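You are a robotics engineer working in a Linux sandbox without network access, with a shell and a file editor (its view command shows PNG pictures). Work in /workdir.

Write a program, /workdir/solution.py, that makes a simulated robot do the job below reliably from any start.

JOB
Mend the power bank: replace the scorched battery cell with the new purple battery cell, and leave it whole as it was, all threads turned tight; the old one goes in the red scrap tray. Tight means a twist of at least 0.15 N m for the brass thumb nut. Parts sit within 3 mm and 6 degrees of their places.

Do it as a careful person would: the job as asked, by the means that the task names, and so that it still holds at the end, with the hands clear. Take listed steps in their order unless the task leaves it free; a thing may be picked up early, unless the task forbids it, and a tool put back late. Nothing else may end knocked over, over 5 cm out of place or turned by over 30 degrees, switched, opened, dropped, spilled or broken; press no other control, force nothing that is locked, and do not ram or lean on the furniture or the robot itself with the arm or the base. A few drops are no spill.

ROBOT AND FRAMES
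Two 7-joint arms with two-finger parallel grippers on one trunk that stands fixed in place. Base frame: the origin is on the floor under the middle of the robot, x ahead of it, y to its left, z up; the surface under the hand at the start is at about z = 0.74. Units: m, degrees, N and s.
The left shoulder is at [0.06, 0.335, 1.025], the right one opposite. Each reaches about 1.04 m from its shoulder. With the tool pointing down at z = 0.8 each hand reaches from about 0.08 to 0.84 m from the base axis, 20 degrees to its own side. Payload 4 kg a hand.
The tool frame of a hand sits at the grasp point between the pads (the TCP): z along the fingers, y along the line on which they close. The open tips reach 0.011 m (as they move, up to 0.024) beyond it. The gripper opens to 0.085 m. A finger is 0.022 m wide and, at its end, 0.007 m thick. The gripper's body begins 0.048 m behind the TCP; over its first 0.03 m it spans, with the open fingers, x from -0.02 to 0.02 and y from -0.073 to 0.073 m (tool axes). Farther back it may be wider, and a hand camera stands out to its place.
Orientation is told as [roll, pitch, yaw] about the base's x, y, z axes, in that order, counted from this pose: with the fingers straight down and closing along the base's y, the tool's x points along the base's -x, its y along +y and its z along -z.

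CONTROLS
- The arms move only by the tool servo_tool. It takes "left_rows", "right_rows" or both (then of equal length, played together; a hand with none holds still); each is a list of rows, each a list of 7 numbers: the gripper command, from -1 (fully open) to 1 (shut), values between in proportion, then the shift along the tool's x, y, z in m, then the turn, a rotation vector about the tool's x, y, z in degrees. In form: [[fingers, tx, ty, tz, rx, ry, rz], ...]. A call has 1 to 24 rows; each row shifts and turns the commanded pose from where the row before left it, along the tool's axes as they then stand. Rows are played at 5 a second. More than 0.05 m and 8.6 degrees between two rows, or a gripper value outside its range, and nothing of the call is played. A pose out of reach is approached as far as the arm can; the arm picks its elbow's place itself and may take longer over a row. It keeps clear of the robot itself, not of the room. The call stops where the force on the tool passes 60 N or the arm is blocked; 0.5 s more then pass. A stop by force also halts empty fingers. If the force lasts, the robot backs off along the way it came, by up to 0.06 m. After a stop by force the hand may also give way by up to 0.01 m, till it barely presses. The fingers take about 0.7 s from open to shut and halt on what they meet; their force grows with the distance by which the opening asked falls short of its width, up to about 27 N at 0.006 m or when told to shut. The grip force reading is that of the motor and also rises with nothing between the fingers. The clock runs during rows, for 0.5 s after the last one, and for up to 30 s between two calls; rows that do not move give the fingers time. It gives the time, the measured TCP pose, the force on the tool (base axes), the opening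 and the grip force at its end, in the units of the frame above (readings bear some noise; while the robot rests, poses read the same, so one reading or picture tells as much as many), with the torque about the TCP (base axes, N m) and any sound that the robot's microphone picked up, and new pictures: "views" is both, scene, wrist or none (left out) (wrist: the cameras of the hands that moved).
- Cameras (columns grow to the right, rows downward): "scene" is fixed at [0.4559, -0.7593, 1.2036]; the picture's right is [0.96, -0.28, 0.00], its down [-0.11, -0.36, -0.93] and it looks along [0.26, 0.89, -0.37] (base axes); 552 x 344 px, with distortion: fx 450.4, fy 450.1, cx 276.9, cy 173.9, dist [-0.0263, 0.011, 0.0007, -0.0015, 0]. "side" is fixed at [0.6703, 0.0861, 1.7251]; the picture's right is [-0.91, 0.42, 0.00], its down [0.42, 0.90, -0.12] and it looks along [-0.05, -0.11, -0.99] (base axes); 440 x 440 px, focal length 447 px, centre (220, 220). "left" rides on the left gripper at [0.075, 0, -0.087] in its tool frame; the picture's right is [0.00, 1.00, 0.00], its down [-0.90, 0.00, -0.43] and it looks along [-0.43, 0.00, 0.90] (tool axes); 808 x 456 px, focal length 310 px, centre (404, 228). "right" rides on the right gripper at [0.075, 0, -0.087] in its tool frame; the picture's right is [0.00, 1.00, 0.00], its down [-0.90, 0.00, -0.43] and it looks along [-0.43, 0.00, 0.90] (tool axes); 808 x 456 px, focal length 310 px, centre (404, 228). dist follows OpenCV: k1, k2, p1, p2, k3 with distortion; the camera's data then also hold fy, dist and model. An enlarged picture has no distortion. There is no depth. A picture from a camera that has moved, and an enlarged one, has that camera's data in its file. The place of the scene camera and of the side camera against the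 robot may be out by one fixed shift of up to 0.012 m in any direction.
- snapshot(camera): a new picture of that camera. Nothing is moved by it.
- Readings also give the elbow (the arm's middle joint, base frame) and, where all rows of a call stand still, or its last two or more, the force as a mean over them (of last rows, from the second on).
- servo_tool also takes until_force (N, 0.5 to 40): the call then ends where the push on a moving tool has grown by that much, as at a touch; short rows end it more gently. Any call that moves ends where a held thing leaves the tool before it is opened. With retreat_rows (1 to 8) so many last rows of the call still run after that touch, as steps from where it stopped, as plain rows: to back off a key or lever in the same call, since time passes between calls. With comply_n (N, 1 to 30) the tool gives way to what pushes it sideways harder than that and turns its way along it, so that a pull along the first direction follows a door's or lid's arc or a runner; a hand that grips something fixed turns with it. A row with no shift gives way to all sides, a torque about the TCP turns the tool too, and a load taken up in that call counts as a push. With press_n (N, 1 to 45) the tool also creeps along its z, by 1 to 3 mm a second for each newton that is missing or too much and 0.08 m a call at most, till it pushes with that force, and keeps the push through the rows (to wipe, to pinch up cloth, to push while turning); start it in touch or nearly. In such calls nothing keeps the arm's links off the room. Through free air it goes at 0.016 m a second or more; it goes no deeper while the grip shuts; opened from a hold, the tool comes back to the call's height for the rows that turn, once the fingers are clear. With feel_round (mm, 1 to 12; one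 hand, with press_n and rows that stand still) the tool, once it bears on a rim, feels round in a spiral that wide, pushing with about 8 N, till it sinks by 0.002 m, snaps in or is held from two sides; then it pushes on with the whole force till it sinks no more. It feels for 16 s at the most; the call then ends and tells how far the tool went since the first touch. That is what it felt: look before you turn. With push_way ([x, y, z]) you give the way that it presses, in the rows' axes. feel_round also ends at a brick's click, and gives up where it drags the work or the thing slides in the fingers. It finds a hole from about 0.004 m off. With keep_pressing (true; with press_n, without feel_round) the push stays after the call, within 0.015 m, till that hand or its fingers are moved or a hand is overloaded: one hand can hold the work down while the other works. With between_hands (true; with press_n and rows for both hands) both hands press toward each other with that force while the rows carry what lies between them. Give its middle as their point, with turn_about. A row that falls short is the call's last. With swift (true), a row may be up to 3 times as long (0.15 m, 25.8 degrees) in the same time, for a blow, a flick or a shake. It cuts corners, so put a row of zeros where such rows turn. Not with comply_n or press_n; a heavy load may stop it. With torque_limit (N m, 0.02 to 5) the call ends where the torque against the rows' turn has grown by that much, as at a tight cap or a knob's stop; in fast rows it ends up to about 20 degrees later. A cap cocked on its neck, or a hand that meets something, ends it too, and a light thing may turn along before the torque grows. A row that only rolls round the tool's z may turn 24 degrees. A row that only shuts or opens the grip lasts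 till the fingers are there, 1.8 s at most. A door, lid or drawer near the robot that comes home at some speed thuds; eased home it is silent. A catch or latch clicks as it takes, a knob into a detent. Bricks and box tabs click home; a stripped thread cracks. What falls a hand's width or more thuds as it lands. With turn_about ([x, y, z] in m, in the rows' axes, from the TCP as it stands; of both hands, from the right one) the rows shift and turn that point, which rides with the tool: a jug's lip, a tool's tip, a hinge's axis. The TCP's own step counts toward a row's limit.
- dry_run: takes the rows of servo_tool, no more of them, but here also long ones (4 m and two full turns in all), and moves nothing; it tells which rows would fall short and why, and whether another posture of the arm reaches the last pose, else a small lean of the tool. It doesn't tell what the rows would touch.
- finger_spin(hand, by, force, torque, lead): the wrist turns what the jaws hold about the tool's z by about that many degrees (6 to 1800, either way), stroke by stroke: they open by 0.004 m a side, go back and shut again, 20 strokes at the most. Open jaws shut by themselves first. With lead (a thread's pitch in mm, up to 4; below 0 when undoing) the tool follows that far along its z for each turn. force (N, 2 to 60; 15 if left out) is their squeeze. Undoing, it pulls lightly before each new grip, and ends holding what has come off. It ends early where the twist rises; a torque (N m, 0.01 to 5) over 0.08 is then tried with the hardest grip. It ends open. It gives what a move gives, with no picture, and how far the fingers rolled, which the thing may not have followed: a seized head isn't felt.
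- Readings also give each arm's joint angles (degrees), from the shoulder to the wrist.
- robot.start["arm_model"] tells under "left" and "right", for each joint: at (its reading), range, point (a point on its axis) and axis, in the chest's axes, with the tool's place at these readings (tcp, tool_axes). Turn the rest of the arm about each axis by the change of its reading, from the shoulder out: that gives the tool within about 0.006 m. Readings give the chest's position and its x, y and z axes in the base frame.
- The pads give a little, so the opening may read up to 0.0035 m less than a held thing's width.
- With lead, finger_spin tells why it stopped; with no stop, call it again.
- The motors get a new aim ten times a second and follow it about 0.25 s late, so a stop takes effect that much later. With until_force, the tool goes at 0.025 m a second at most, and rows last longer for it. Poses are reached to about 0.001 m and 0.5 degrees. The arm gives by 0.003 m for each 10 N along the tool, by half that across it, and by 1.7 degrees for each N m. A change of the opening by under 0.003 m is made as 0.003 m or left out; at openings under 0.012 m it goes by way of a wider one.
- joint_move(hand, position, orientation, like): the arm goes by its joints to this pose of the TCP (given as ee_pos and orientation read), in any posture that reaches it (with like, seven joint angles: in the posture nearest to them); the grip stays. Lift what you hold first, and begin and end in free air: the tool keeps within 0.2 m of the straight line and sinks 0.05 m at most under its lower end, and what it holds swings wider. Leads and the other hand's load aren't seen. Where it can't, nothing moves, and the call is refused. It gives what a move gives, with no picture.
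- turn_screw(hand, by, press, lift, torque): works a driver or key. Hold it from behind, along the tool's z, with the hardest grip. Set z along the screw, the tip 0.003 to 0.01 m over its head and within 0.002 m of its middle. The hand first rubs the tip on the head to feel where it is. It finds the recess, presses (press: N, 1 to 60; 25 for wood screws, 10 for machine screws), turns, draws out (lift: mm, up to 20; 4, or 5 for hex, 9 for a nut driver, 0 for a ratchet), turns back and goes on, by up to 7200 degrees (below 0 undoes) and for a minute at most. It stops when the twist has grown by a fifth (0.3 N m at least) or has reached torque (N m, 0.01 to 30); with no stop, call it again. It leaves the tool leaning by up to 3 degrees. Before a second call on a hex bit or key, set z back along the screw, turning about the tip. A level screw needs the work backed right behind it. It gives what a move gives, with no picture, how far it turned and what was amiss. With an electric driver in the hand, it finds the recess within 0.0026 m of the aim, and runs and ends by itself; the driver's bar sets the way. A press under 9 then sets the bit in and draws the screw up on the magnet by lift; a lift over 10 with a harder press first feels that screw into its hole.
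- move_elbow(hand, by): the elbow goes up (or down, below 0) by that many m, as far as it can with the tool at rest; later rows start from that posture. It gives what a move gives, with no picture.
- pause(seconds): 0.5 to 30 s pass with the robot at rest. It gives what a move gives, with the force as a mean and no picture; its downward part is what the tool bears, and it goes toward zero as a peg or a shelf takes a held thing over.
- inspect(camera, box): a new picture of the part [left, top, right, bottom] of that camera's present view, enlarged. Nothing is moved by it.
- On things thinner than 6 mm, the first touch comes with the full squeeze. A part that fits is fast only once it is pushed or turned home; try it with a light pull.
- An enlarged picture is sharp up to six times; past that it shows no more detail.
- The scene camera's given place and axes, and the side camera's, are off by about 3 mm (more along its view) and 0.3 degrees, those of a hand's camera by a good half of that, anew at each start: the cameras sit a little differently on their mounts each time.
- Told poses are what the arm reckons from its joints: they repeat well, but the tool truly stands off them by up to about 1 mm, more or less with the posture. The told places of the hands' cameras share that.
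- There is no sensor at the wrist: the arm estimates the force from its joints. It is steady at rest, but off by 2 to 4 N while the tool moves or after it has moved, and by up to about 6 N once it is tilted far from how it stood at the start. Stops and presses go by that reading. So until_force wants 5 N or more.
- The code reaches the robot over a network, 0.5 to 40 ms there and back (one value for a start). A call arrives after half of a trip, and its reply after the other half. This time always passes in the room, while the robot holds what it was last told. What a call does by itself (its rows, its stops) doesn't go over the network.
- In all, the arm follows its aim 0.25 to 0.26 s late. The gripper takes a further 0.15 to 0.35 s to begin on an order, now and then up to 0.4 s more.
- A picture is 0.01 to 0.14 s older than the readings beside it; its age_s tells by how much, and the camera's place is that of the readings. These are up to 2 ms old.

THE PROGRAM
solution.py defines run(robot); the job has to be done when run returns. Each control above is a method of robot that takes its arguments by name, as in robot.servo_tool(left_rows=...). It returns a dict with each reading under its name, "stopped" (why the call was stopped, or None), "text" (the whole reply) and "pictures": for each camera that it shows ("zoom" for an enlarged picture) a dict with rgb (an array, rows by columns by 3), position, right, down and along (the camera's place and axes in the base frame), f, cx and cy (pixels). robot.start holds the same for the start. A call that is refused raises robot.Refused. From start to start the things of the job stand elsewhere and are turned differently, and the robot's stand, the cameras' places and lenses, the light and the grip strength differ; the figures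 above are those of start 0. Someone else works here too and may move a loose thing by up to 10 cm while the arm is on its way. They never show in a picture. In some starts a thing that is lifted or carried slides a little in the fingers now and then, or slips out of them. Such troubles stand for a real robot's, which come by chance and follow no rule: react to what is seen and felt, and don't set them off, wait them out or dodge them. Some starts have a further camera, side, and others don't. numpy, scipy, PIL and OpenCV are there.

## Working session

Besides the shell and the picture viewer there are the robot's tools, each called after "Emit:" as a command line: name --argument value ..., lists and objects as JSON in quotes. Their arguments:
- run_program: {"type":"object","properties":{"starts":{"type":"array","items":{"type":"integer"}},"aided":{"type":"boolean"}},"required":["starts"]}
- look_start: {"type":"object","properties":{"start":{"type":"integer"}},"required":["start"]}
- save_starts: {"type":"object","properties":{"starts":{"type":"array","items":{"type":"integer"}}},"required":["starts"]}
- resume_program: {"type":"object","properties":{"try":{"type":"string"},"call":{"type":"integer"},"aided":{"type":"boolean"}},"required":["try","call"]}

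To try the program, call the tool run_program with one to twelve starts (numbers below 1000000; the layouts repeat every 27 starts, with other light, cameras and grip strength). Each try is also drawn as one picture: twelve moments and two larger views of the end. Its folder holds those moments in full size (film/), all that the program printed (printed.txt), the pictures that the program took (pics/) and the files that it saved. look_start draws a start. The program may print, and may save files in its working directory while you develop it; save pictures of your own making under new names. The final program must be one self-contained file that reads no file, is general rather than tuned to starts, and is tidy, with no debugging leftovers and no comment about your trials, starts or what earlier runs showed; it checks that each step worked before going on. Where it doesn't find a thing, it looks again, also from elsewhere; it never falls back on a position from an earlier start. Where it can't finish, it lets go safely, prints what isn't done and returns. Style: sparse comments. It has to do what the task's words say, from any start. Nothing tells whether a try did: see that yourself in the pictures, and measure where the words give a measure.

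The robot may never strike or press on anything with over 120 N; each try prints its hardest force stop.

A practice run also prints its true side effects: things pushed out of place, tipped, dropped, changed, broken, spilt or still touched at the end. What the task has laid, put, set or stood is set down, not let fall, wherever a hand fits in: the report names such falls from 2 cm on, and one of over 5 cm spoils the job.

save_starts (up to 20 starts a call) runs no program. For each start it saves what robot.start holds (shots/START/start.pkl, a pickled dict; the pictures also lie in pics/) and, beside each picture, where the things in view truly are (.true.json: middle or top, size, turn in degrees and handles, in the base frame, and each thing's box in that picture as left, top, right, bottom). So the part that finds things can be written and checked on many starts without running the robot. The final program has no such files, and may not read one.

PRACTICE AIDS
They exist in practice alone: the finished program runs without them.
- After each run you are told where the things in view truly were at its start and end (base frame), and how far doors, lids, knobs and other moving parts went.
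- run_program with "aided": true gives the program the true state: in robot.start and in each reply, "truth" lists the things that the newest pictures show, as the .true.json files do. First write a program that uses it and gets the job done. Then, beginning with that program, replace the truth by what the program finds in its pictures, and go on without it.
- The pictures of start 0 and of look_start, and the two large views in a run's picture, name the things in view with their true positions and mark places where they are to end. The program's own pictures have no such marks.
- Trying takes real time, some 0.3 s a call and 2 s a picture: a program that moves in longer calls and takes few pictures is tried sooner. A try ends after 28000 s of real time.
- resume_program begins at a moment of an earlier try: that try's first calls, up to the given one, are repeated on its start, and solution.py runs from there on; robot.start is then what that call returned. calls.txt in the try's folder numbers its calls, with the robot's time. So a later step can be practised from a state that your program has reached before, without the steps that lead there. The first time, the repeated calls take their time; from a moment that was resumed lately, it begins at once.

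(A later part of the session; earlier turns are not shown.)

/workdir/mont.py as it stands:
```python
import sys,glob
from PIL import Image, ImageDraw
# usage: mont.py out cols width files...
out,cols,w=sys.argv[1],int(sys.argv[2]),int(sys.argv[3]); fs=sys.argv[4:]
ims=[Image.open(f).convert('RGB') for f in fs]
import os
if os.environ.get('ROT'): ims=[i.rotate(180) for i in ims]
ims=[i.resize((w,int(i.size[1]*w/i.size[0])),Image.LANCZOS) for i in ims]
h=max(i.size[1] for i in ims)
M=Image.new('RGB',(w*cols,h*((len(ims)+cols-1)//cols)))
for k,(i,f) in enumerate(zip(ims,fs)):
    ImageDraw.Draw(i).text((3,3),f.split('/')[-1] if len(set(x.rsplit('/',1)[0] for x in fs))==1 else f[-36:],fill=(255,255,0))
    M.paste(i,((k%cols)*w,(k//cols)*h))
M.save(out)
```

```bash
cd /workdir
cat > lib1.py <<'E'
import numpy as np, cv2, json, pickle
from scipy.spatial.transform import Rotation as Rot
R0=np.diag([-1.,1,-1])
LOG=open('log.txt','w')
def log(*a): print(*a,file=LOG,flush=True)
np.set_printoptions(precision=4,suppress=True,linewidth=200)
def ori(roll=0,pitch=0,yaw=0): return Rot.from_euler('xyz',[roll,pitch,yaw],degrees=True).as_matrix()@R0
def ext(g): return 0.0105+np.sqrt(0.05715**2-(0.0376-(0.085-g)/2)**2)-0.043
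class Arm:
    def __init__(s,robot,name):
        s.r=robot;s.n=name;s.take(robot.start);s.cp,s.cR=s.p.copy(),s.R.copy();s.g=1-2*min(s.gap,0.085)/0.085
    def take(s,rep):
        s.rep=rep
        s.p=np.array(rep[s.n+'_ee_pos']);s.R=ori(*rep[s.n+'_orientation'])
        s.gap=rep[s.n+'_finger_gap'];s.F=np.array(rep[s.n+'_force'])
        return rep
    def pr(s,tag):
        r=s.rep;log(tag,r['time'],s.p,r[s.n+'_orientation'],'F',s.F,'T',r[s.n+'_wrist_torque'],'gap',s.gap,r[s.n+'_grasp_force'],(r['stopped'] or '')[:90],r.get('sound',''))
    def go(s,p,R=None,step=0.04,**kw):
        p=np.array(p,float);R=s.cR if R is None else R
        rv=Rot.from_matrix(s.cR.T@R).as_rotvec()
        n=max(1,int(np.ceil(max(np.linalg.norm(p-s.cp)/step,np.degrees(np.linalg.norm(rv))/8))))
        fr=[1/n]*n
        if 'until_force' not in kw: fr=fr[:-1]+[0.7/n,0.3/n]
        rows=[];Rc=s.cR
        for f in fr:
            rows.append([float(x) for x in [s.g,*(Rc.T@((p-s.cp)*f)),*np.degrees(rv*f)]])
            Rc=Rc@Rot.from_rotvec(rv*f).as_matrix()
        for i in range(0,len(rows),24):
            rep=s.take(s.r.servo_tool(**{s.n+'_rows':rows[i:i+24]},**kw))
            if rep['stopped'] or 'out of reach' in rep['text']:
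                s.cp,s.cR=s.p.copy(),s.R.copy()
                if 'out of reach' in rep['text']: log('OUT OF REACH',p)
                return rep
        s.cp,s.cR=p,R
        return rep
    def grip(s,g,n=1):
        s.g=g
        return s.take(s.r.servo_tool(**{s.n+'_rows':[[g,0,0,0,0,0,0]]*n}))
    def width(s,w): return s.grip(float(np.clip(1-2*w/0.085,-1,1)))
    def snap(s,tag=''):
        rep=s.r.snapshot(camera=s.n);p=rep['pictures'][s.n];s.pic=p
        log('snap',tag,s.R.T@(p['position']-s.p),s.R.T@p['along'],s.R.T@p['right'])
        return rep
    def zoom(s,X,k):
        p=s.pic;d=np.array(X)-p['position'];u=p['cx']+p['f']*(d@p['right'])/(d@p['along']);v=p['cy']+p['f']*(d@p['down'])/(d@p['along'])
        w,h=404/k,228/k;u=np.clip(u,w,808-w);v=np.clip(v,h,456-h)
        return s.r.inspect(camera=s.n,box=[int(u-w),int(v-h),int(u+w),int(v+h)])
def truth(rep,*names):
    for t in rep['truth']:
        if any(n in t['name'] for n in names): log('   ',t['name'],t.get('centre'),t['yaw'],t.get('tilt'),t.get('foot_top_z'))
E
cat > e1.py <<'E'
def run(robot):
    R=Arm(robot,'right')
    bx,by=0.6515,-0.042
    R.go([0.653,-0.163,0.815],ori(0,0,-89));R.snap('stud');R.zoom([0.653,-0.163,0.79],6)
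    R.go([0.653,-0.163,0.85])
    R.width(0.06)
    R.go([bx,by,0.85],ori(0,0,-89))
    R.go([bx,by,0.785],ori(0,0,-89))
    R.grip(1);R.pr('cover')
    R.go([bx,by,0.84],step=0.01)
    R.go([0.56,by,0.84])
    R.go([0.56,by,0.79])
    R.go([0.56,by,0.77],until_force=5);R.pr('down')
    R.width(0.06)
    R.go([0.56,by,0.84])
    R.width(0.035)
    R.go([bx,by,0.84],ori(0,0,1));R.snap('board');R.zoom([bx,by,0.776],2.5);R.zoom([bx,by+0.0355,0.776],6)
    R.go([bx,by,0.805])
    R.go([bx,by,0.79],until_force=5);R.pr('touch board')
    R.go(R.p+[0,0,0.0012]);R.pr('up')
    R.grip(1);R.pr('grip board')
    R.go([bx,by,0.83],step=0.01);R.pr('lift');truth(R.snap('board held'),'board','retainer');R.zoom([bx,by,0.805],2)
    R.go([0.72,by,0.83]);R.go([0.72,by,0.78]);R.go([0.72,by,0.76],until_force=5);R.pr('down')
    R.width(0.035);R.go([0.72,by,0.82]);truth(R.snap('board on mat'),'board');R.zoom([0.72,by,0.747],2.5);R.zoom([0.72,by-0.0355,0.747],6)
    R.go([bx,by,0.82]);R.snap('retainer');R.zoom([bx,by+0.0355,0.776],6)
    R.go([bx,by,0.82],ori(0,0,-89));R.snap('retainer')
    R.go([bx,by,0.7905]);R.pr('at');R.grip(1);R.pr('grip ret')
    R.go([bx,by,0.83],step=0.01);R.pr('lift');truth(R.snap('ret held'),'retainer','cell')
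    R.go([0.605,by,0.83]);R.snap('ret held side');R.go([0.605,by,0.78]);R.go([0.605,by,0.76],until_force=5);R.pr('down')
    R.width(0.035);R.go([0.605,by,0.82]);truth(R.snap('ret on mat'),'retainer');R.zoom([0.605,by+0.0355,0.751],6)
    R.grip(-1)
    R.go([bx,by,0.83],ori(0,0,1));R.snap('cells');R.zoom([bx,by,0.76],3);R.zoom([bx,by-0.08,0.76],3);R.zoom([bx,by+0.08,0.76],3)
    R.width(0.03)
    R.go([bx,by,0.82],ori(0,0,-89));R.snap('cells')
    R.go([bx,by,0.7765]);R.pr('at');R.grip(1);R.pr('grip cell')
    for z in (0.779,0.782,0.786,0.79): R.go([bx,by,z]);R.pr('lift')
    R.go([bx,by,0.83]);truth(R.snap('cell held'),'cell','power bank')
    R.go([0.69,-0.15,0.83]);R.go([0.69,-0.15,0.785]);R.go([0.69,-0.15,0.76],until_force=5);R.pr('down');R.width(0.03);R.go([0.69,-0.15,0.83]);R.grip(-1)
    R.go([bx,by,0.82],ori(0,0,1));R.snap('empty');R.zoom([bx,by,0.76],3);R.zoom([bx,by-0.0355,0.77],6)
    R.go([bx+0.07,by,0.82],ori(0,0,1));R.snap('empty top');R.zoom([bx,by,0.76],3);R.zoom([bx,by-0.0355,0.77],6)
    R.go([bx,by+0.03,0.85],ori(0,0,1))
    R.go([bx,by+0.03,0.815],ori(0,-30,1));R.snap('empty side');R.zoom([bx,by,0.76],3);R.zoom([bx,by+0.0355,0.77],6);R.zoom([bx,by+0.121,0.79],6)
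    R.go([bx,by,0.88],ori(0,0,1))
    R.go([0.56,0.03,0.86],ori(0,0,-89))
    R.go([0.56,0.05,0.82],ori(-30,0,0)@R0@ori(0,0,-89));R.snap('cover end');R.zoom([0.56,0.092,0.76],3)
E
cat lib1.py e1.py > solution.py; cat runs/007_start0/pics/052_zoom.json
```

```text
{"position": [0.5767, -0.0433, 0.9464], "right": [-0.0056, 1.0, -0.0016], "down": [0.8998, 0.0057, 0.4362], "along": [0.4362, 0.001, -0.8998], "f": 832.3, "cx": 404.0, "cy": 209.2, "age_s": 0.042}
```

Emit:
resume_program --try "006_start0" --call 27 --aided true

```text
start 0: the program ran to its end; ended at 542 s after 93 calls; force stops 0; side effects: pb base was pushed out of place; picture: runs/009_start0/film.png
truly, at the start (base frame, m): power bank cover middle [0.655, -0.04, 0.766], turned -90.0 degrees; purple battery cell middle [0.851, -0.23, 0.749], turned -125.0 degrees; brass thumb nut middle [0.655, 0.081, 0.79], turned -90.0 degrees; brass thumb nut middle [0.655, -0.161, 0.79], turned -90.0 degrees; red scrap tray inside top [0.737, 0.15, 0.749], turned -90.0 degrees; power bank middle [0.655, -0.04, 0.77], turned -90.0 degrees; cell cradle middle [0.725, -0.24, 0.75], turned -90.0 degrees; blue work mat middle [0.665, -0.04, 0.742], turned -90.0 degrees; red scrap tray middle [0.737, 0.15, 0.758], turned -90.0 degrees
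truly, at the end (base frame, m): cell retainer middle [0.606, -0.041, 0.748], turned -89.0 degrees; charge board middle [0.719, -0.042, 0.748], turned -89.0 degrees; power bank cover middle [0.553, -0.043, 0.76], turned -89.0 degrees; purple battery cell middle [0.687, -0.08, 0.763], turned -89.0 degrees; purple battery cell middle [0.851, -0.23, 0.749], turned -125.0 degrees; purple battery cell middle [0.689, -0.222, 0.763], turned -89.0 degrees; brass thumb nut middle [0.6, -0.231, 0.751], turned -90.0 degrees; brass thumb nut middle [0.6, -0.28, 0.751], turned -91.0 degrees; scorched battery cell middle [0.688, -0.151, 0.763], turned -89.0 degrees; red scrap tray inside top [0.737, 0.15, 0.749], turned -90.0 degrees; blue work mat middle [0.665, -0.04, 0.742], turned -90.0 degrees; red scrap tray middle [0.737, 0.15, 0.758], turned -90.0 degrees; power bank middle [0.685, -0.151, 0.774], turned -89.0 degrees; cell cradle middle [0.726, -0.24, 0.75], turned -90.0 degrees; power bank leaflet middle [0.986, -0.075, 0.873], turned -95.0 degrees
```

```bash
cd /workdir; d=$(ls -d runs/* | tail -1); cat $d/log.txt; ls $d/pics/*.png | xargs -n1 basename | tr '\n' ' '
```

```text
snap stud [ 0.0748 -0.0008 -0.0863] [-0.4311  0.0014  0.9024] [ 0.0006  1.     -0.0012]
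cover 464.0 [ 0.651  -0.0428  0.7844] [0.2, 0.0, -89.1] F [1.3 0.3 0.1] T [0.18, 0.21, -0.01] gap 0.0399 26.8  
down 469.6 [ 0.5601 -0.0429  0.7798] [0.0, -0.1, -89.1] F [-0.7  1.   1.5] T [-0.06, -0.2, 0.0] gap 0.0399 26.7 stopped in row 1 (right hand): the force on the tool changed by as much as was asked; the  
snap board [ 0.0756 -0.0001 -0.0868] [-0.4304 -0.0014  0.9026] [-0.0002  1.0001  0.0014]
touch board 478.5 [ 0.6517 -0.0417  0.7986] [0.0, 0.1, 1.2] F [-1.   0.6  1.8] T [-0.06, -0.08, 0.05] gap 0.0352 0.2 stopped in row 1 (right hand): the force on the tool changed by as much as was asked; the  
up 479.4 [ 0.6516 -0.0414  0.7998] [0.1, 0.1, 1.2] F [-0.8 -0.3  0.6] T [0.17, -0.1, 0.02] gap 0.0352 0.1  
grip board 480.5 [ 0.6516 -0.0415  0.7999] [0.1, 0.1, 1.2] F [-0.9 -0.8  1. ] T [0.23, -0.11, 0.01] gap 0.026 26.5  
lift 482.0 [ 0.6512 -0.0416  0.8298] [0.1, 0.1, 1.2] F [ 1.  -0.2 -0.9] T [0.04, 0.22, -0.08] gap 0.026 26.9  
snap board held [ 0.0756 -0.0004 -0.0866] [-0.431  -0.0013  0.9024] [0.0002 1.     0.0015]
    cell retainer [0.652, -0.042, 0.771] -89.0 0 [0.768, 0.774]
    charge board [0.652, -0.042, 0.807] -89.0 0 [0.804, 0.81]
down 485.6 [ 0.719  -0.0414  0.7713] [0.0, 0.1, 1.2] F [-0.3 -0.4  0.8] T [0.16, 0.07, 0.15] gap 0.026 27.0 stopped in row 1 (right hand): the force on the tool changed by as much as was asked; the  
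snap board on mat [ 0.0754 -0.0002 -0.0866] [-0.43   -0.0008  0.9029] [-0.0001  1.      0.0007]
    charge board [0.719, -0.042, 0.748] -89.0 0 [0.745, 0.751]
snap retainer [ 0.0757 -0.     -0.0864] [-0.4308 -0.0011  0.9024] [-0.0003  1.      0.0011]
snap retainer [ 0.0743 -0.0005 -0.0868] [-0.4305  0.      0.9026] [-0.001   1.     -0.0006]
at 495.0 [ 0.6516 -0.0428  0.7903] [0.1, -0.1, -88.9] F [ 0.4 -0.4  0. ] T [0.21, -0.08, 0.03] gap 0.0348 0.0  
grip ret 496.1 [ 0.6517 -0.0428  0.7904] [0.1, -0.1, -88.9] F [ 0.4 -0.5  0.1] T [0.2, -0.08, 0.03] gap 0.024 27.4  
lift 497.6 [ 0.6517 -0.0423  0.8306] [0.1, -0.1, -88.9] F [0.1 0.7 0.4] T [-0.05, 0.0, -0.18] gap 0.024 26.9  
snap ret held [ 0.0746 -0.0004 -0.0867] [-0.4309  0.0002  0.9025] [-0.0003  1.     -0.0004]
    cell retainer [0.652, -0.041, 0.811] -89.0 0 [0.808, 0.814]
    purple battery cell [0.65, 0.029, 0.758] -89.0 0 [0.749, 0.767]
    purple battery cell [0.851, -0.23, 0.749] -125.0 80 [0.739, 0.76]
    scorched battery cell [0.651, -0.042, 0.758] -89.0 0 [0.749, 0.767]
    cell cradle [0.725, -0.24, 0.75] -90.0 0 [0.745, 0.756]
snap ret held side [ 0.0748 -0.0005 -0.0863] [-0.4303  0.0004  0.9027] [-0.0007  1.     -0.001 ]
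down 501.3 [ 0.6059 -0.0424  0.7691] [0.1, -0.1, -88.9] F [-0.5 -0.5  0.3] T [0.19, -0.06, 0.01] gap 0.024 27.0 stopped in row 1 (right hand): the force on the tool changed by as much as was asked; the  
snap ret on mat [ 0.0749 -0.0001 -0.0864] [-0.4318  0.      0.902 ] [-0.0004  1.     -0.0004]
    cell retainer [0.606, -0.041, 0.748] -89.0 0 [0.745, 0.751]
snap cells [ 0.0755 -0.0003 -0.0866] [-0.4301 -0.0002  0.9028] [0.0005 1.     0.0004]
snap cells [ 0.0747 -0.0006 -0.0865] [-0.4306  0.0012  0.9025] [-0.      1.     -0.0014]
at 513.8 [ 0.6507 -0.0421  0.7762] [-0.1, 0.0, -89.0] F [-0.5  0.6  0.6] T [0.25, -0.11, 0.16] gap 0.0304 0.0  
grip cell 515.1 [ 0.651  -0.0421  0.7765] [-0.1, 0.0, -89.0] F [-1.   0.9  0.4] T [0.19, -0.19, 0.14] gap 0.018 26.6  
lift 516.0 [ 0.651  -0.0423  0.777 ] [-0.1, 0.0, -89.0] F [-1.4  1.4 -2.1] T [0.12, -0.23, 0.14] gap 0.018 26.6  
lift 517.0 [ 0.6511 -0.042   0.781 ] [-0.1, 0.0, -89.0] F [-0.3  0.9 -3.1] T [0.17, -0.05, -0.07] gap 0.018 27.5  
lift 517.9 [ 0.6511 -0.0423  0.7872] [-0.1, 0.0, -89.0] F [-0.4 -0.3 -3.2] T [0.24, -0.03, -0.19] gap 0.018 26.8  
lift 518.8 [ 0.6511 -0.0424  0.7902] [-0.1, 0.0, -89.0] F [ 0.2 -0.5 -3.9] T [0.31, -0.07, -0.15] gap 0.018 26.6  
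snap cell held [ 0.0747 -0.0005 -0.0866] [-0.432  -0.0004  0.9019] [0.     1.     0.0004]
    cell retainer [0.606, -0.041, 0.748] -89.0 0 [0.745, 0.751]
    power bank cover [0.553, -0.043, 0.76] -89.0 8 [0.74, 0.78]
    purple battery cell [0.65, 0.029, 0.812] -89.0 0 [0.803, 0.822]
    purple battery cell [0.851, -0.23, 0.749] -125.0 80 [0.739, 0.76]
    purple battery cell [0.653, -0.113, 0.812] -89.0 0 [0.803, 0.821]
    scorched battery cell [0.651, -0.042, 0.812] -89.0 0 [0.803, 0.822]
    power bank [0.651, -0.042, 0.824] -89.0 0 [0.799, 0.848]
    cell cradle [0.725, -0.24, 0.75] -90.0 0 [0.745, 0.756]
    power bank leaflet [0.986, -0.075, 0.873] -95.0 0 [0.74, 1.005]
down 524.7 [ 0.6887 -0.1505  0.782 ] [-0.1, -0.1, -89.0] F [-0.6 -0.7 -1.4] T [0.21, -0.01, -0.04] gap 0.018 26.7 stopped in row 1 (right hand): the force on the tool changed by as much as was asked; the  
snap empty [ 0.0755 -0.0003 -0.0865] [-0.4308 -0.0008  0.9025] [-0.0005  1.      0.0007]
snap empty top [ 0.0754 -0.0006 -0.0864] [-0.4305 -0.0007  0.9026] [0.0002 1.     0.0007]
snap empty side [ 0.0758 -0.0002 -0.087 ] [-0.4313 -0.0016  0.9022] [-0.0003  1.      0.0017]
snap cover end [ 0.0752 -0.0009 -0.0863] [-0.4318  0.0008  0.902 ] [ 0.0002  1.     -0.0008]
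039_right.png 040_zoom.png 054_right.png 055_zoom.png 056_zoom.png 063_right.png 064_zoom.png 070_right.png 071_zoom.png 072_zoom.png 074_right.png 075_zoom.png 077_right.png 081_right.png 083_right.png 088_right.png 089_zoom.png 093_right.png 094_zoom.png 095_zoom.png 096_zoom.png 099_right.png 107_right.png 115_right.png 116_zoom.png 117_zoom.png 120_right.png 121_zoom.png 122_zoom.png 125_right.png 126_zoom.png 127_zoom.png 128_zoom.png 132_right.png 133_zoom.png 
```

```bash
cd /workdir/runs/009_start0/pics; python3 ../../../mont.py /tmp/m.png 2 760 040_zoom.png 056_zoom.png 063_right.png 072_zoom.png 075_zoom.png 081_right.png 089_zoom.png 093_right.png; python3 ../../../mont.py /tmp/m2.png 2 760 094_zoom.png 095_zoom.png 096_zoom.png 099_right.png 107_right.png 133_zoom.png
```

```text
(no output)
```

View /tmp/m.png

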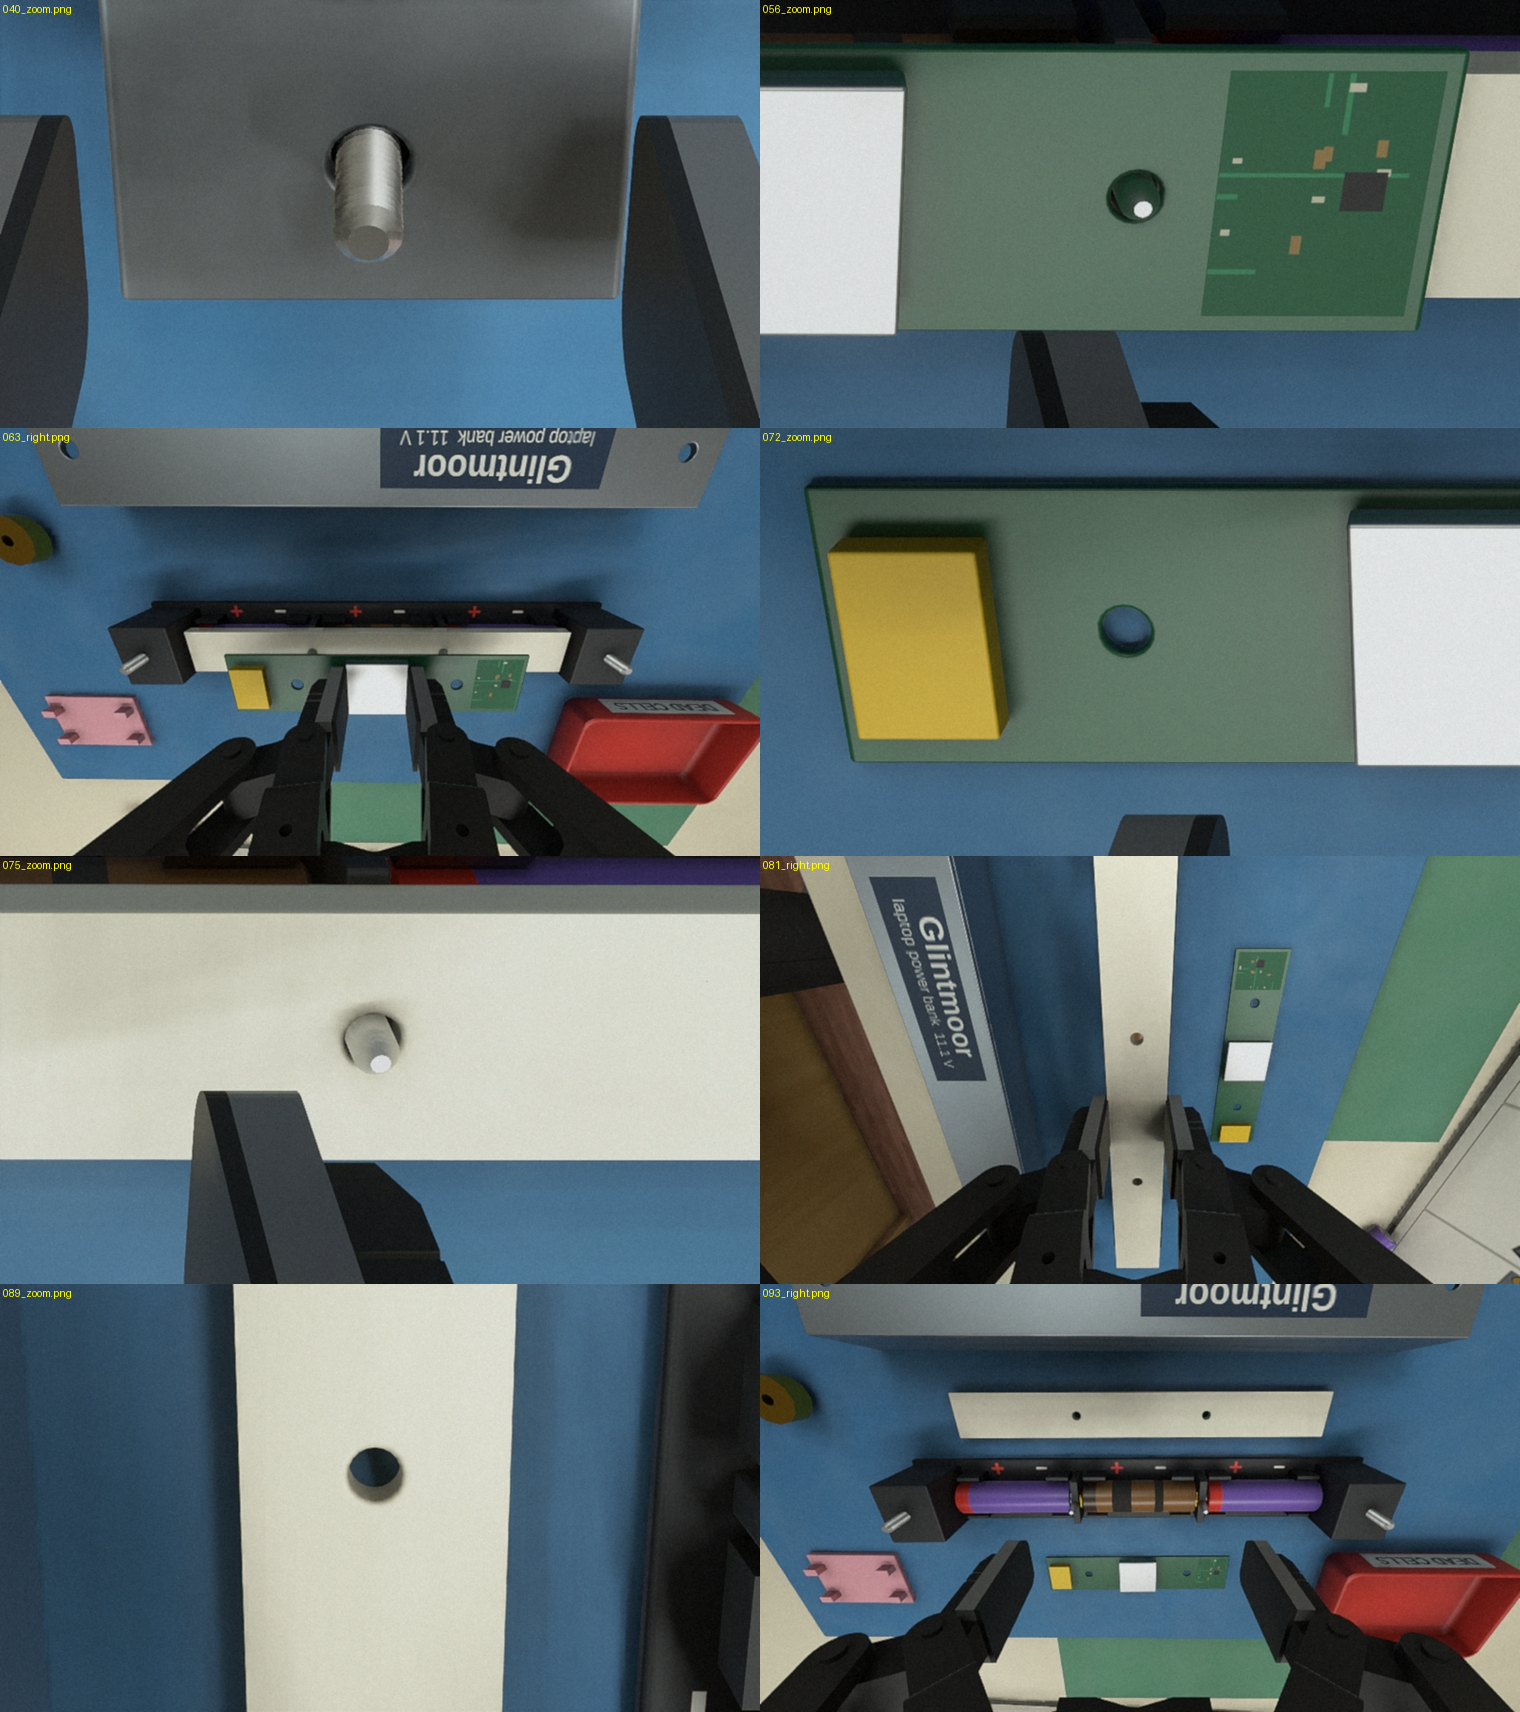

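View /tmp/m2.png

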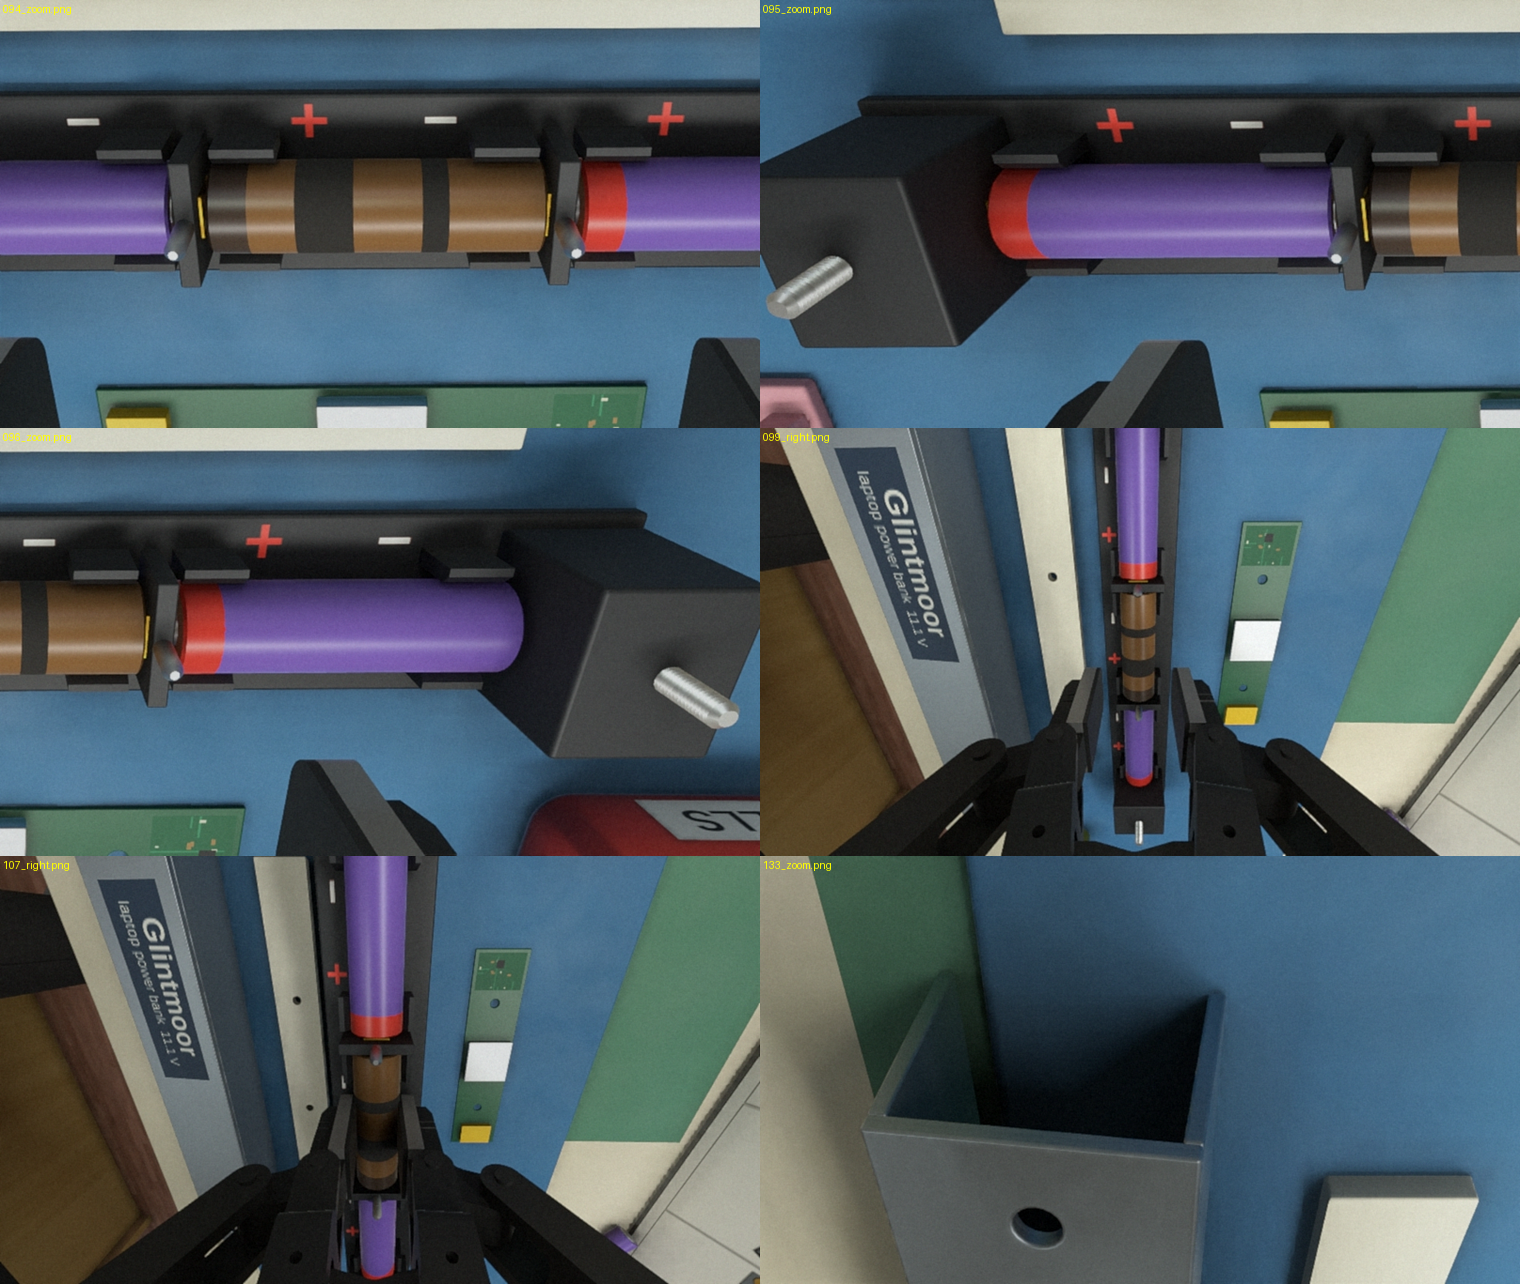

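```bash
cd /workdir
cat > e1.py <<'E'
def run(robot):
    R=Arm(robot,'right');L=Arm(robot,'left')
    T=robot.start['truth']
    nuts=sorted([t['centre'] for t in T if 'nut' in t['name']],key=lambda c:c[1])
    out={}
    def keep(a,tag,rep):
        p=rep['pictures'].get('zoom') or rep['pictures'][a.n]
        out[a.n+'_'+tag]=dict(p,tcp=a.p,R=a.R,gap=a.gap,q=a.rep[a.n+'_joint angles'])
    L.go([0.42,0.42,1.05])
    for a,n in ((R,nuts[0]),(L,nuts[1])):
        a.go([0.53,n[1],1.0]);a.grip(-1,2)
        keep(a,'over',a.snap())
        keep(a,'tips',robot.inspect(camera=a.n,box=[224,220,584,423]))
        a.go([n[0],n[1],0.85])
        a.width(0.04)
        a.go([n[0],n[1],0.83])
        sg=-1 if a.rep[a.n+'_joint angles'][6]>0 else 1
        for k in range(4):
            a.go(a.cp,ori(0,0,sg*90*k));a.grip(a.g,2)
            keep(a,f'rot{k}',a.snap());keep(a,f'rotz{k}',a.zoom([n[0],n[1],0.79],3))
        a.grip(1)
        a.go([n[0],n[1],0.81],until_force=5);a.pr('touch');out[a.n+'_touch']=a.p
        a.go([n[0],n[1],0.86])
        a.go(a.cp,ori(0,0,sg*135));a.go([0.42,0.42*(1 if a is L else -1),1.0],ori())
    out['truth']=T
    pickle.dump(out,open('cal.pkl','wb'))
E
cat lib1.py e1.py > solution.py
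```

```text
(no output)
```

Emit:
run_program --starts '[0,8,9,13]' --aided true

```text
start 0: the program ran to its end; ended at 66 s after 57 calls; force stops 0; side effects: none; picture: runs/010_start0/film.png
truly, at the start (base frame, m): power bank cover middle [0.655, -0.04, 0.766], turned -90.0 degrees; purple battery cell middle [0.851, -0.23, 0.749], turned -125.0 degrees; brass thumb nut middle [0.655, 0.081, 0.79], turned -90.0 degrees; brass thumb nut middle [0.655, -0.161, 0.79], turned -90.0 degrees; red scrap tray inside top [0.737, 0.15, 0.749], turned -90.0 degrees; power bank middle [0.655, -0.04, 0.77], turned -90.0 degrees; cell cradle middle [0.725, -0.24, 0.75], turned -90.0 degrees; blue work mat middle [0.665, -0.04, 0.742], turned -90.0 degrees; red scrap tray middle [0.737, 0.15, 0.758], turned -90.0 degrees
truly, at the end (base frame, m): power bank cover middle [0.655, -0.04, 0.766], turned -90.0 degrees; purple battery cell middle [0.851, -0.23, 0.749], turned -125.0 degrees; brass thumb nut middle [0.655, 0.081, 0.79], turned -90.0 degrees; brass thumb nut middle [0.655, -0.161, 0.79], turned -90.0 degrees; red scrap tray inside top [0.737, 0.15, 0.749], turned -90.0 degrees; cell cradle middle [0.725, -0.24, 0.75], turned -90.0 degrees

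start 8: the program ran to its end; ended at 69 s after 57 calls; force stops 0; side effects: none; picture: runs/010_start8/film.png
truly, at the start (base frame, m): power bank cover middle [0.555, -0.09, 0.766], turned -90.0 degrees; purple battery cell middle [0.672, -0.317, 0.754], turned -100.0 degrees; brass thumb nut middle [0.555, 0.031, 0.79], turned -90.0 degrees; brass thumb nut middle [0.555, -0.211, 0.79], turned -90.0 degrees; red scrap tray inside top [0.577, 0.117, 0.749], turned -164.0 degrees; red scrap tray middle [0.577, 0.117, 0.758], turned -164.0 degrees; cell cradle middle [0.625, -0.29, 0.75], turned -90.0 degrees; power bank middle [0.555, -0.09, 0.77], turned -90.0 degrees; blue work mat middle [0.565, -0.09, 0.742], turned -90.0 degrees
truly, at the end (base frame, m): power bank cover middle [0.555, -0.09, 0.766], turned -90.0 degrees; purple battery cell middle [0.672, -0.317, 0.754], turned -100.0 degrees; brass thumb nut middle [0.555, 0.031, 0.79], turned -90.0 degrees; brass thumb nut middle [0.555, -0.211, 0.79], turned -90.0 degrees; red scrap tray inside top [0.577, 0.117, 0.749], turned -164.0 degrees; cell cradle middle [0.625, -0.29, 0.75], turned -90.0 degrees; red scrap tray middle [0.577, 0.117, 0.758], turned -164.0 degrees; power bank middle [0.555, -0.09, 0.77], turned -90.0 degrees; blue work mat middle [0.565, -0.09, 0.742], turned -90.0 degrees

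start 9: the program ran to its end; ended at 71 s after 57 calls; force stops 0; side effects: none; picture: runs/010_start9/film.png
truly, at the start (base frame, m): power bank cover middle [0.605, 0.11, 0.766], turned -90.0 degrees; purple battery cell middle [0.736, -0.033, 0.754], turned -85.0 degrees; brass thumb nut middle [0.605, 0.231, 0.79], turned -90.0 degrees; brass thumb nut middle [0.605, -0.011, 0.79], turned -90.0 degrees; red scrap tray inside top [0.687, 0.3, 0.749], turned -90.0 degrees; red scrap tray middle [0.687, 0.3, 0.758], turned -90.0 degrees; power bank middle [0.605, 0.11, 0.77], turned -90.0 degrees; blue work mat middle [0.615, 0.11, 0.742], turned -90.0 degrees
truly, at the end (base frame, m): power bank cover middle [0.605, 0.11, 0.766], turned -90.0 degrees; purple battery cell middle [0.736, -0.033, 0.754], turned -85.0 degrees; brass thumb nut middle [0.605, 0.231, 0.79], turned -90.0 degrees; brass thumb nut middle [0.605, -0.011, 0.79], turned -90.0 degrees; red scrap tray inside top [0.687, 0.3, 0.749], turned -90.0 degrees; red scrap tray middle [0.687, 0.3, 0.758], turned -90.0 degrees; power bank middle [0.605, 0.11, 0.77], turned -90.0 degrees; blue work mat middle [0.615, 0.11, 0.742], turned -90.0 degrees

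start 13: the program ran to its end; ended at 67 s after 57 calls; force stops 0; side effects: none; picture: runs/010_start13/film.png
truly, at the start (base frame, m): power bank cover middle [0.655, 0.11, 0.766], turned -90.0 degrees; purple battery cell middle [0.934, 0.031, 0.749], turned 95.0 degrees; brass thumb nut middle [0.655, 0.231, 0.79], turned -90.0 degrees; brass thumb nut middle [0.655, -0.011, 0.79], turned -90.0 degrees; red scrap tray inside top [0.696, 0.317, 0.749], turned -5.0 degrees; red scrap tray middle [0.696, 0.317, 0.758], turned -5.0 degrees; cell cradle middle [0.725, -0.09, 0.75], turned -90.0 degrees; power bank middle [0.655, 0.11, 0.77], turned -90.0 degrees; blue work mat middle [0.665, 0.11, 0.742], turned -90.0 degrees
truly, at the end (base frame, m): power bank cover middle [0.655, 0.11, 0.766], turned -90.0 degrees; purple battery cell middle [0.934, 0.031, 0.749], turned 95.0 degrees; brass thumb nut middle [0.655, 0.231, 0.79], turned -90.0 degrees; brass thumb nut middle [0.655, -0.011, 0.79], turned -90.0 degrees; red scrap tray inside top [0.696, 0.317, 0.749], turned -5.0 degrees; red scrap tray middle [0.696, 0.317, 0.758], turned -5.0 degrees
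```

```bash
cd /workdir; grep -h -e touch -e OUT runs/010*/log.txt | cut -c1-150; python3 - <<'E'
import pickle
from PIL import Image
M=Image.new('RGB',(1616,456*3))
for i,(s,k) in enumerate([(13,'right_over'),(13,'right_tips'),(9,'left_over'),(9,'left_tips'),(8,'right_rotz1'),(9,'left_rotz2')]):
    d=pickle.load(open(f'runs/010_start{s}/cal.pkl','rb'))
    M.paste(Image.fromarray(d[k]['rgb']),((i%2)*808,(i//2)*456))
    print({a:b for a,b in d[k].items() if a in('f','cx','cy','q')})
M.save('/tmp/m.png')
E
```

```text
touch 24.7 [ 0.6543 -0.1604  0.8208] [-0.2, -0.1, 90.3] F [ 0.5 -0.4  1.3] T [0.22, 0.2, 0.2] gap 0.0 19.4 stopped in row 1 (right hand): the force on
OUT OF REACH [0.655 0.081 0.83 ]
OUT OF REACH [0.655  0.081  0.8302]
touch 56.8 [0.6546 0.0798 0.8202] [0.0, 0.3, 89.8] F [1.4 1.2 3.6] T [-0.2, 0.35, 0.0] gap 0.0 16.9 stopped in row 1 (left hand): the force on the too
touch 26.1 [ 0.6548 -0.0109  0.8207] [0.1, 0.0, 90.1] F [-1.4  0.2  1.5] T [0.01, -0.17, 0.04] gap 0.0 20.2 stopped in row 1 (right hand): the force o
OUT OF REACH [0.655 0.231 0.83 ]
OUT OF REACH [0.6547 0.2308 0.829 ]
touch 56.5 [0.6556 0.2311 0.8206] [-0.1, -0.1, -89.8] F [ 0.  -2.1  1. ] T [0.32, 0.08, 0.0] gap 0.0 24.9 stopped in row 1 (left hand): the force on t
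touch 26.0 [ 0.5548 -0.2115  0.8205] [0.0, 0.0, 90.0] F [-0.8 -0.3  1.6] T [0.04, -0.08, -0.04] gap 0.0 28.6 stopped in row 1 (right hand): the force 
OUT OF REACH [0.555 0.031 0.83 ]
OUT OF REACH [0.5557 0.0337 0.83  ]
touch 59.8 [0.5548 0.0322 0.8205] [0.4, 0.0, 90.0] F [-0.1 -0.3  1.8] T [0.07, 0.22, 0.21] gap 0.0 29.8 stopped in row 1 (left hand): the force on the
OUT OF REACH [ 0.605 -0.011  0.85 ]
touch 29.2 [ 0.6045 -0.0106  0.8209] [0.3, 0.1, -90.1] F [1.1 1.  2.5] T [0.01, 0.25, -0.08] gap 0.0 21.2 stopped in row 1 (right hand): the force on 
OUT OF REACH [0.605 0.231 0.83 ]
OUT OF REACH [0.6046 0.2307 0.8289]
touch 60.4 [0.6049 0.2311 0.8209] [0.0, -0.3, -89.9] F [-0.5  0.7  2.6] T [-0.1, -0.03, 0.09] gap 0.0 17.9 stopped in row 1 (left hand): the force on 
{'f': 310.3, 'cx': 404.0, 'cy': 228.0, 'q': [18.9, 41.6, -33.5, 60.2, 21.7, 83.7, 132.3]}
{'f': 696.4, 'cx': 404.0, 'cy': 18.1, 'q': [18.9, 41.6, -33.5, 60.2, 21.7, 83.7, 132.3]}
{'f': 310.3, 'cx': 404.0, 'cy': 228.0, 'q': [50.6, 37.6, 69.3, 84.0, -35.2, 82.3, -160.8]}
{'f': 696.4, 'cx': 404.0, 'cy': 18.1, 'q': [50.6, 37.6, 69.3, 84.0, -35.2, 82.3, -160.8]}
{'f': 930.9, 'cx': 402.5, 'cy': 147.0, 'q': [-4.8, 44.7, -30.8, 89.7, 26.5, 53.2, 55.3]}
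{'f': 930.9, 'cx': 405.5, 'cy': 138.0, 'q': [45.3, 83.2, 103.3, 81.9, -84.6, 104.0, -175.7]}
```

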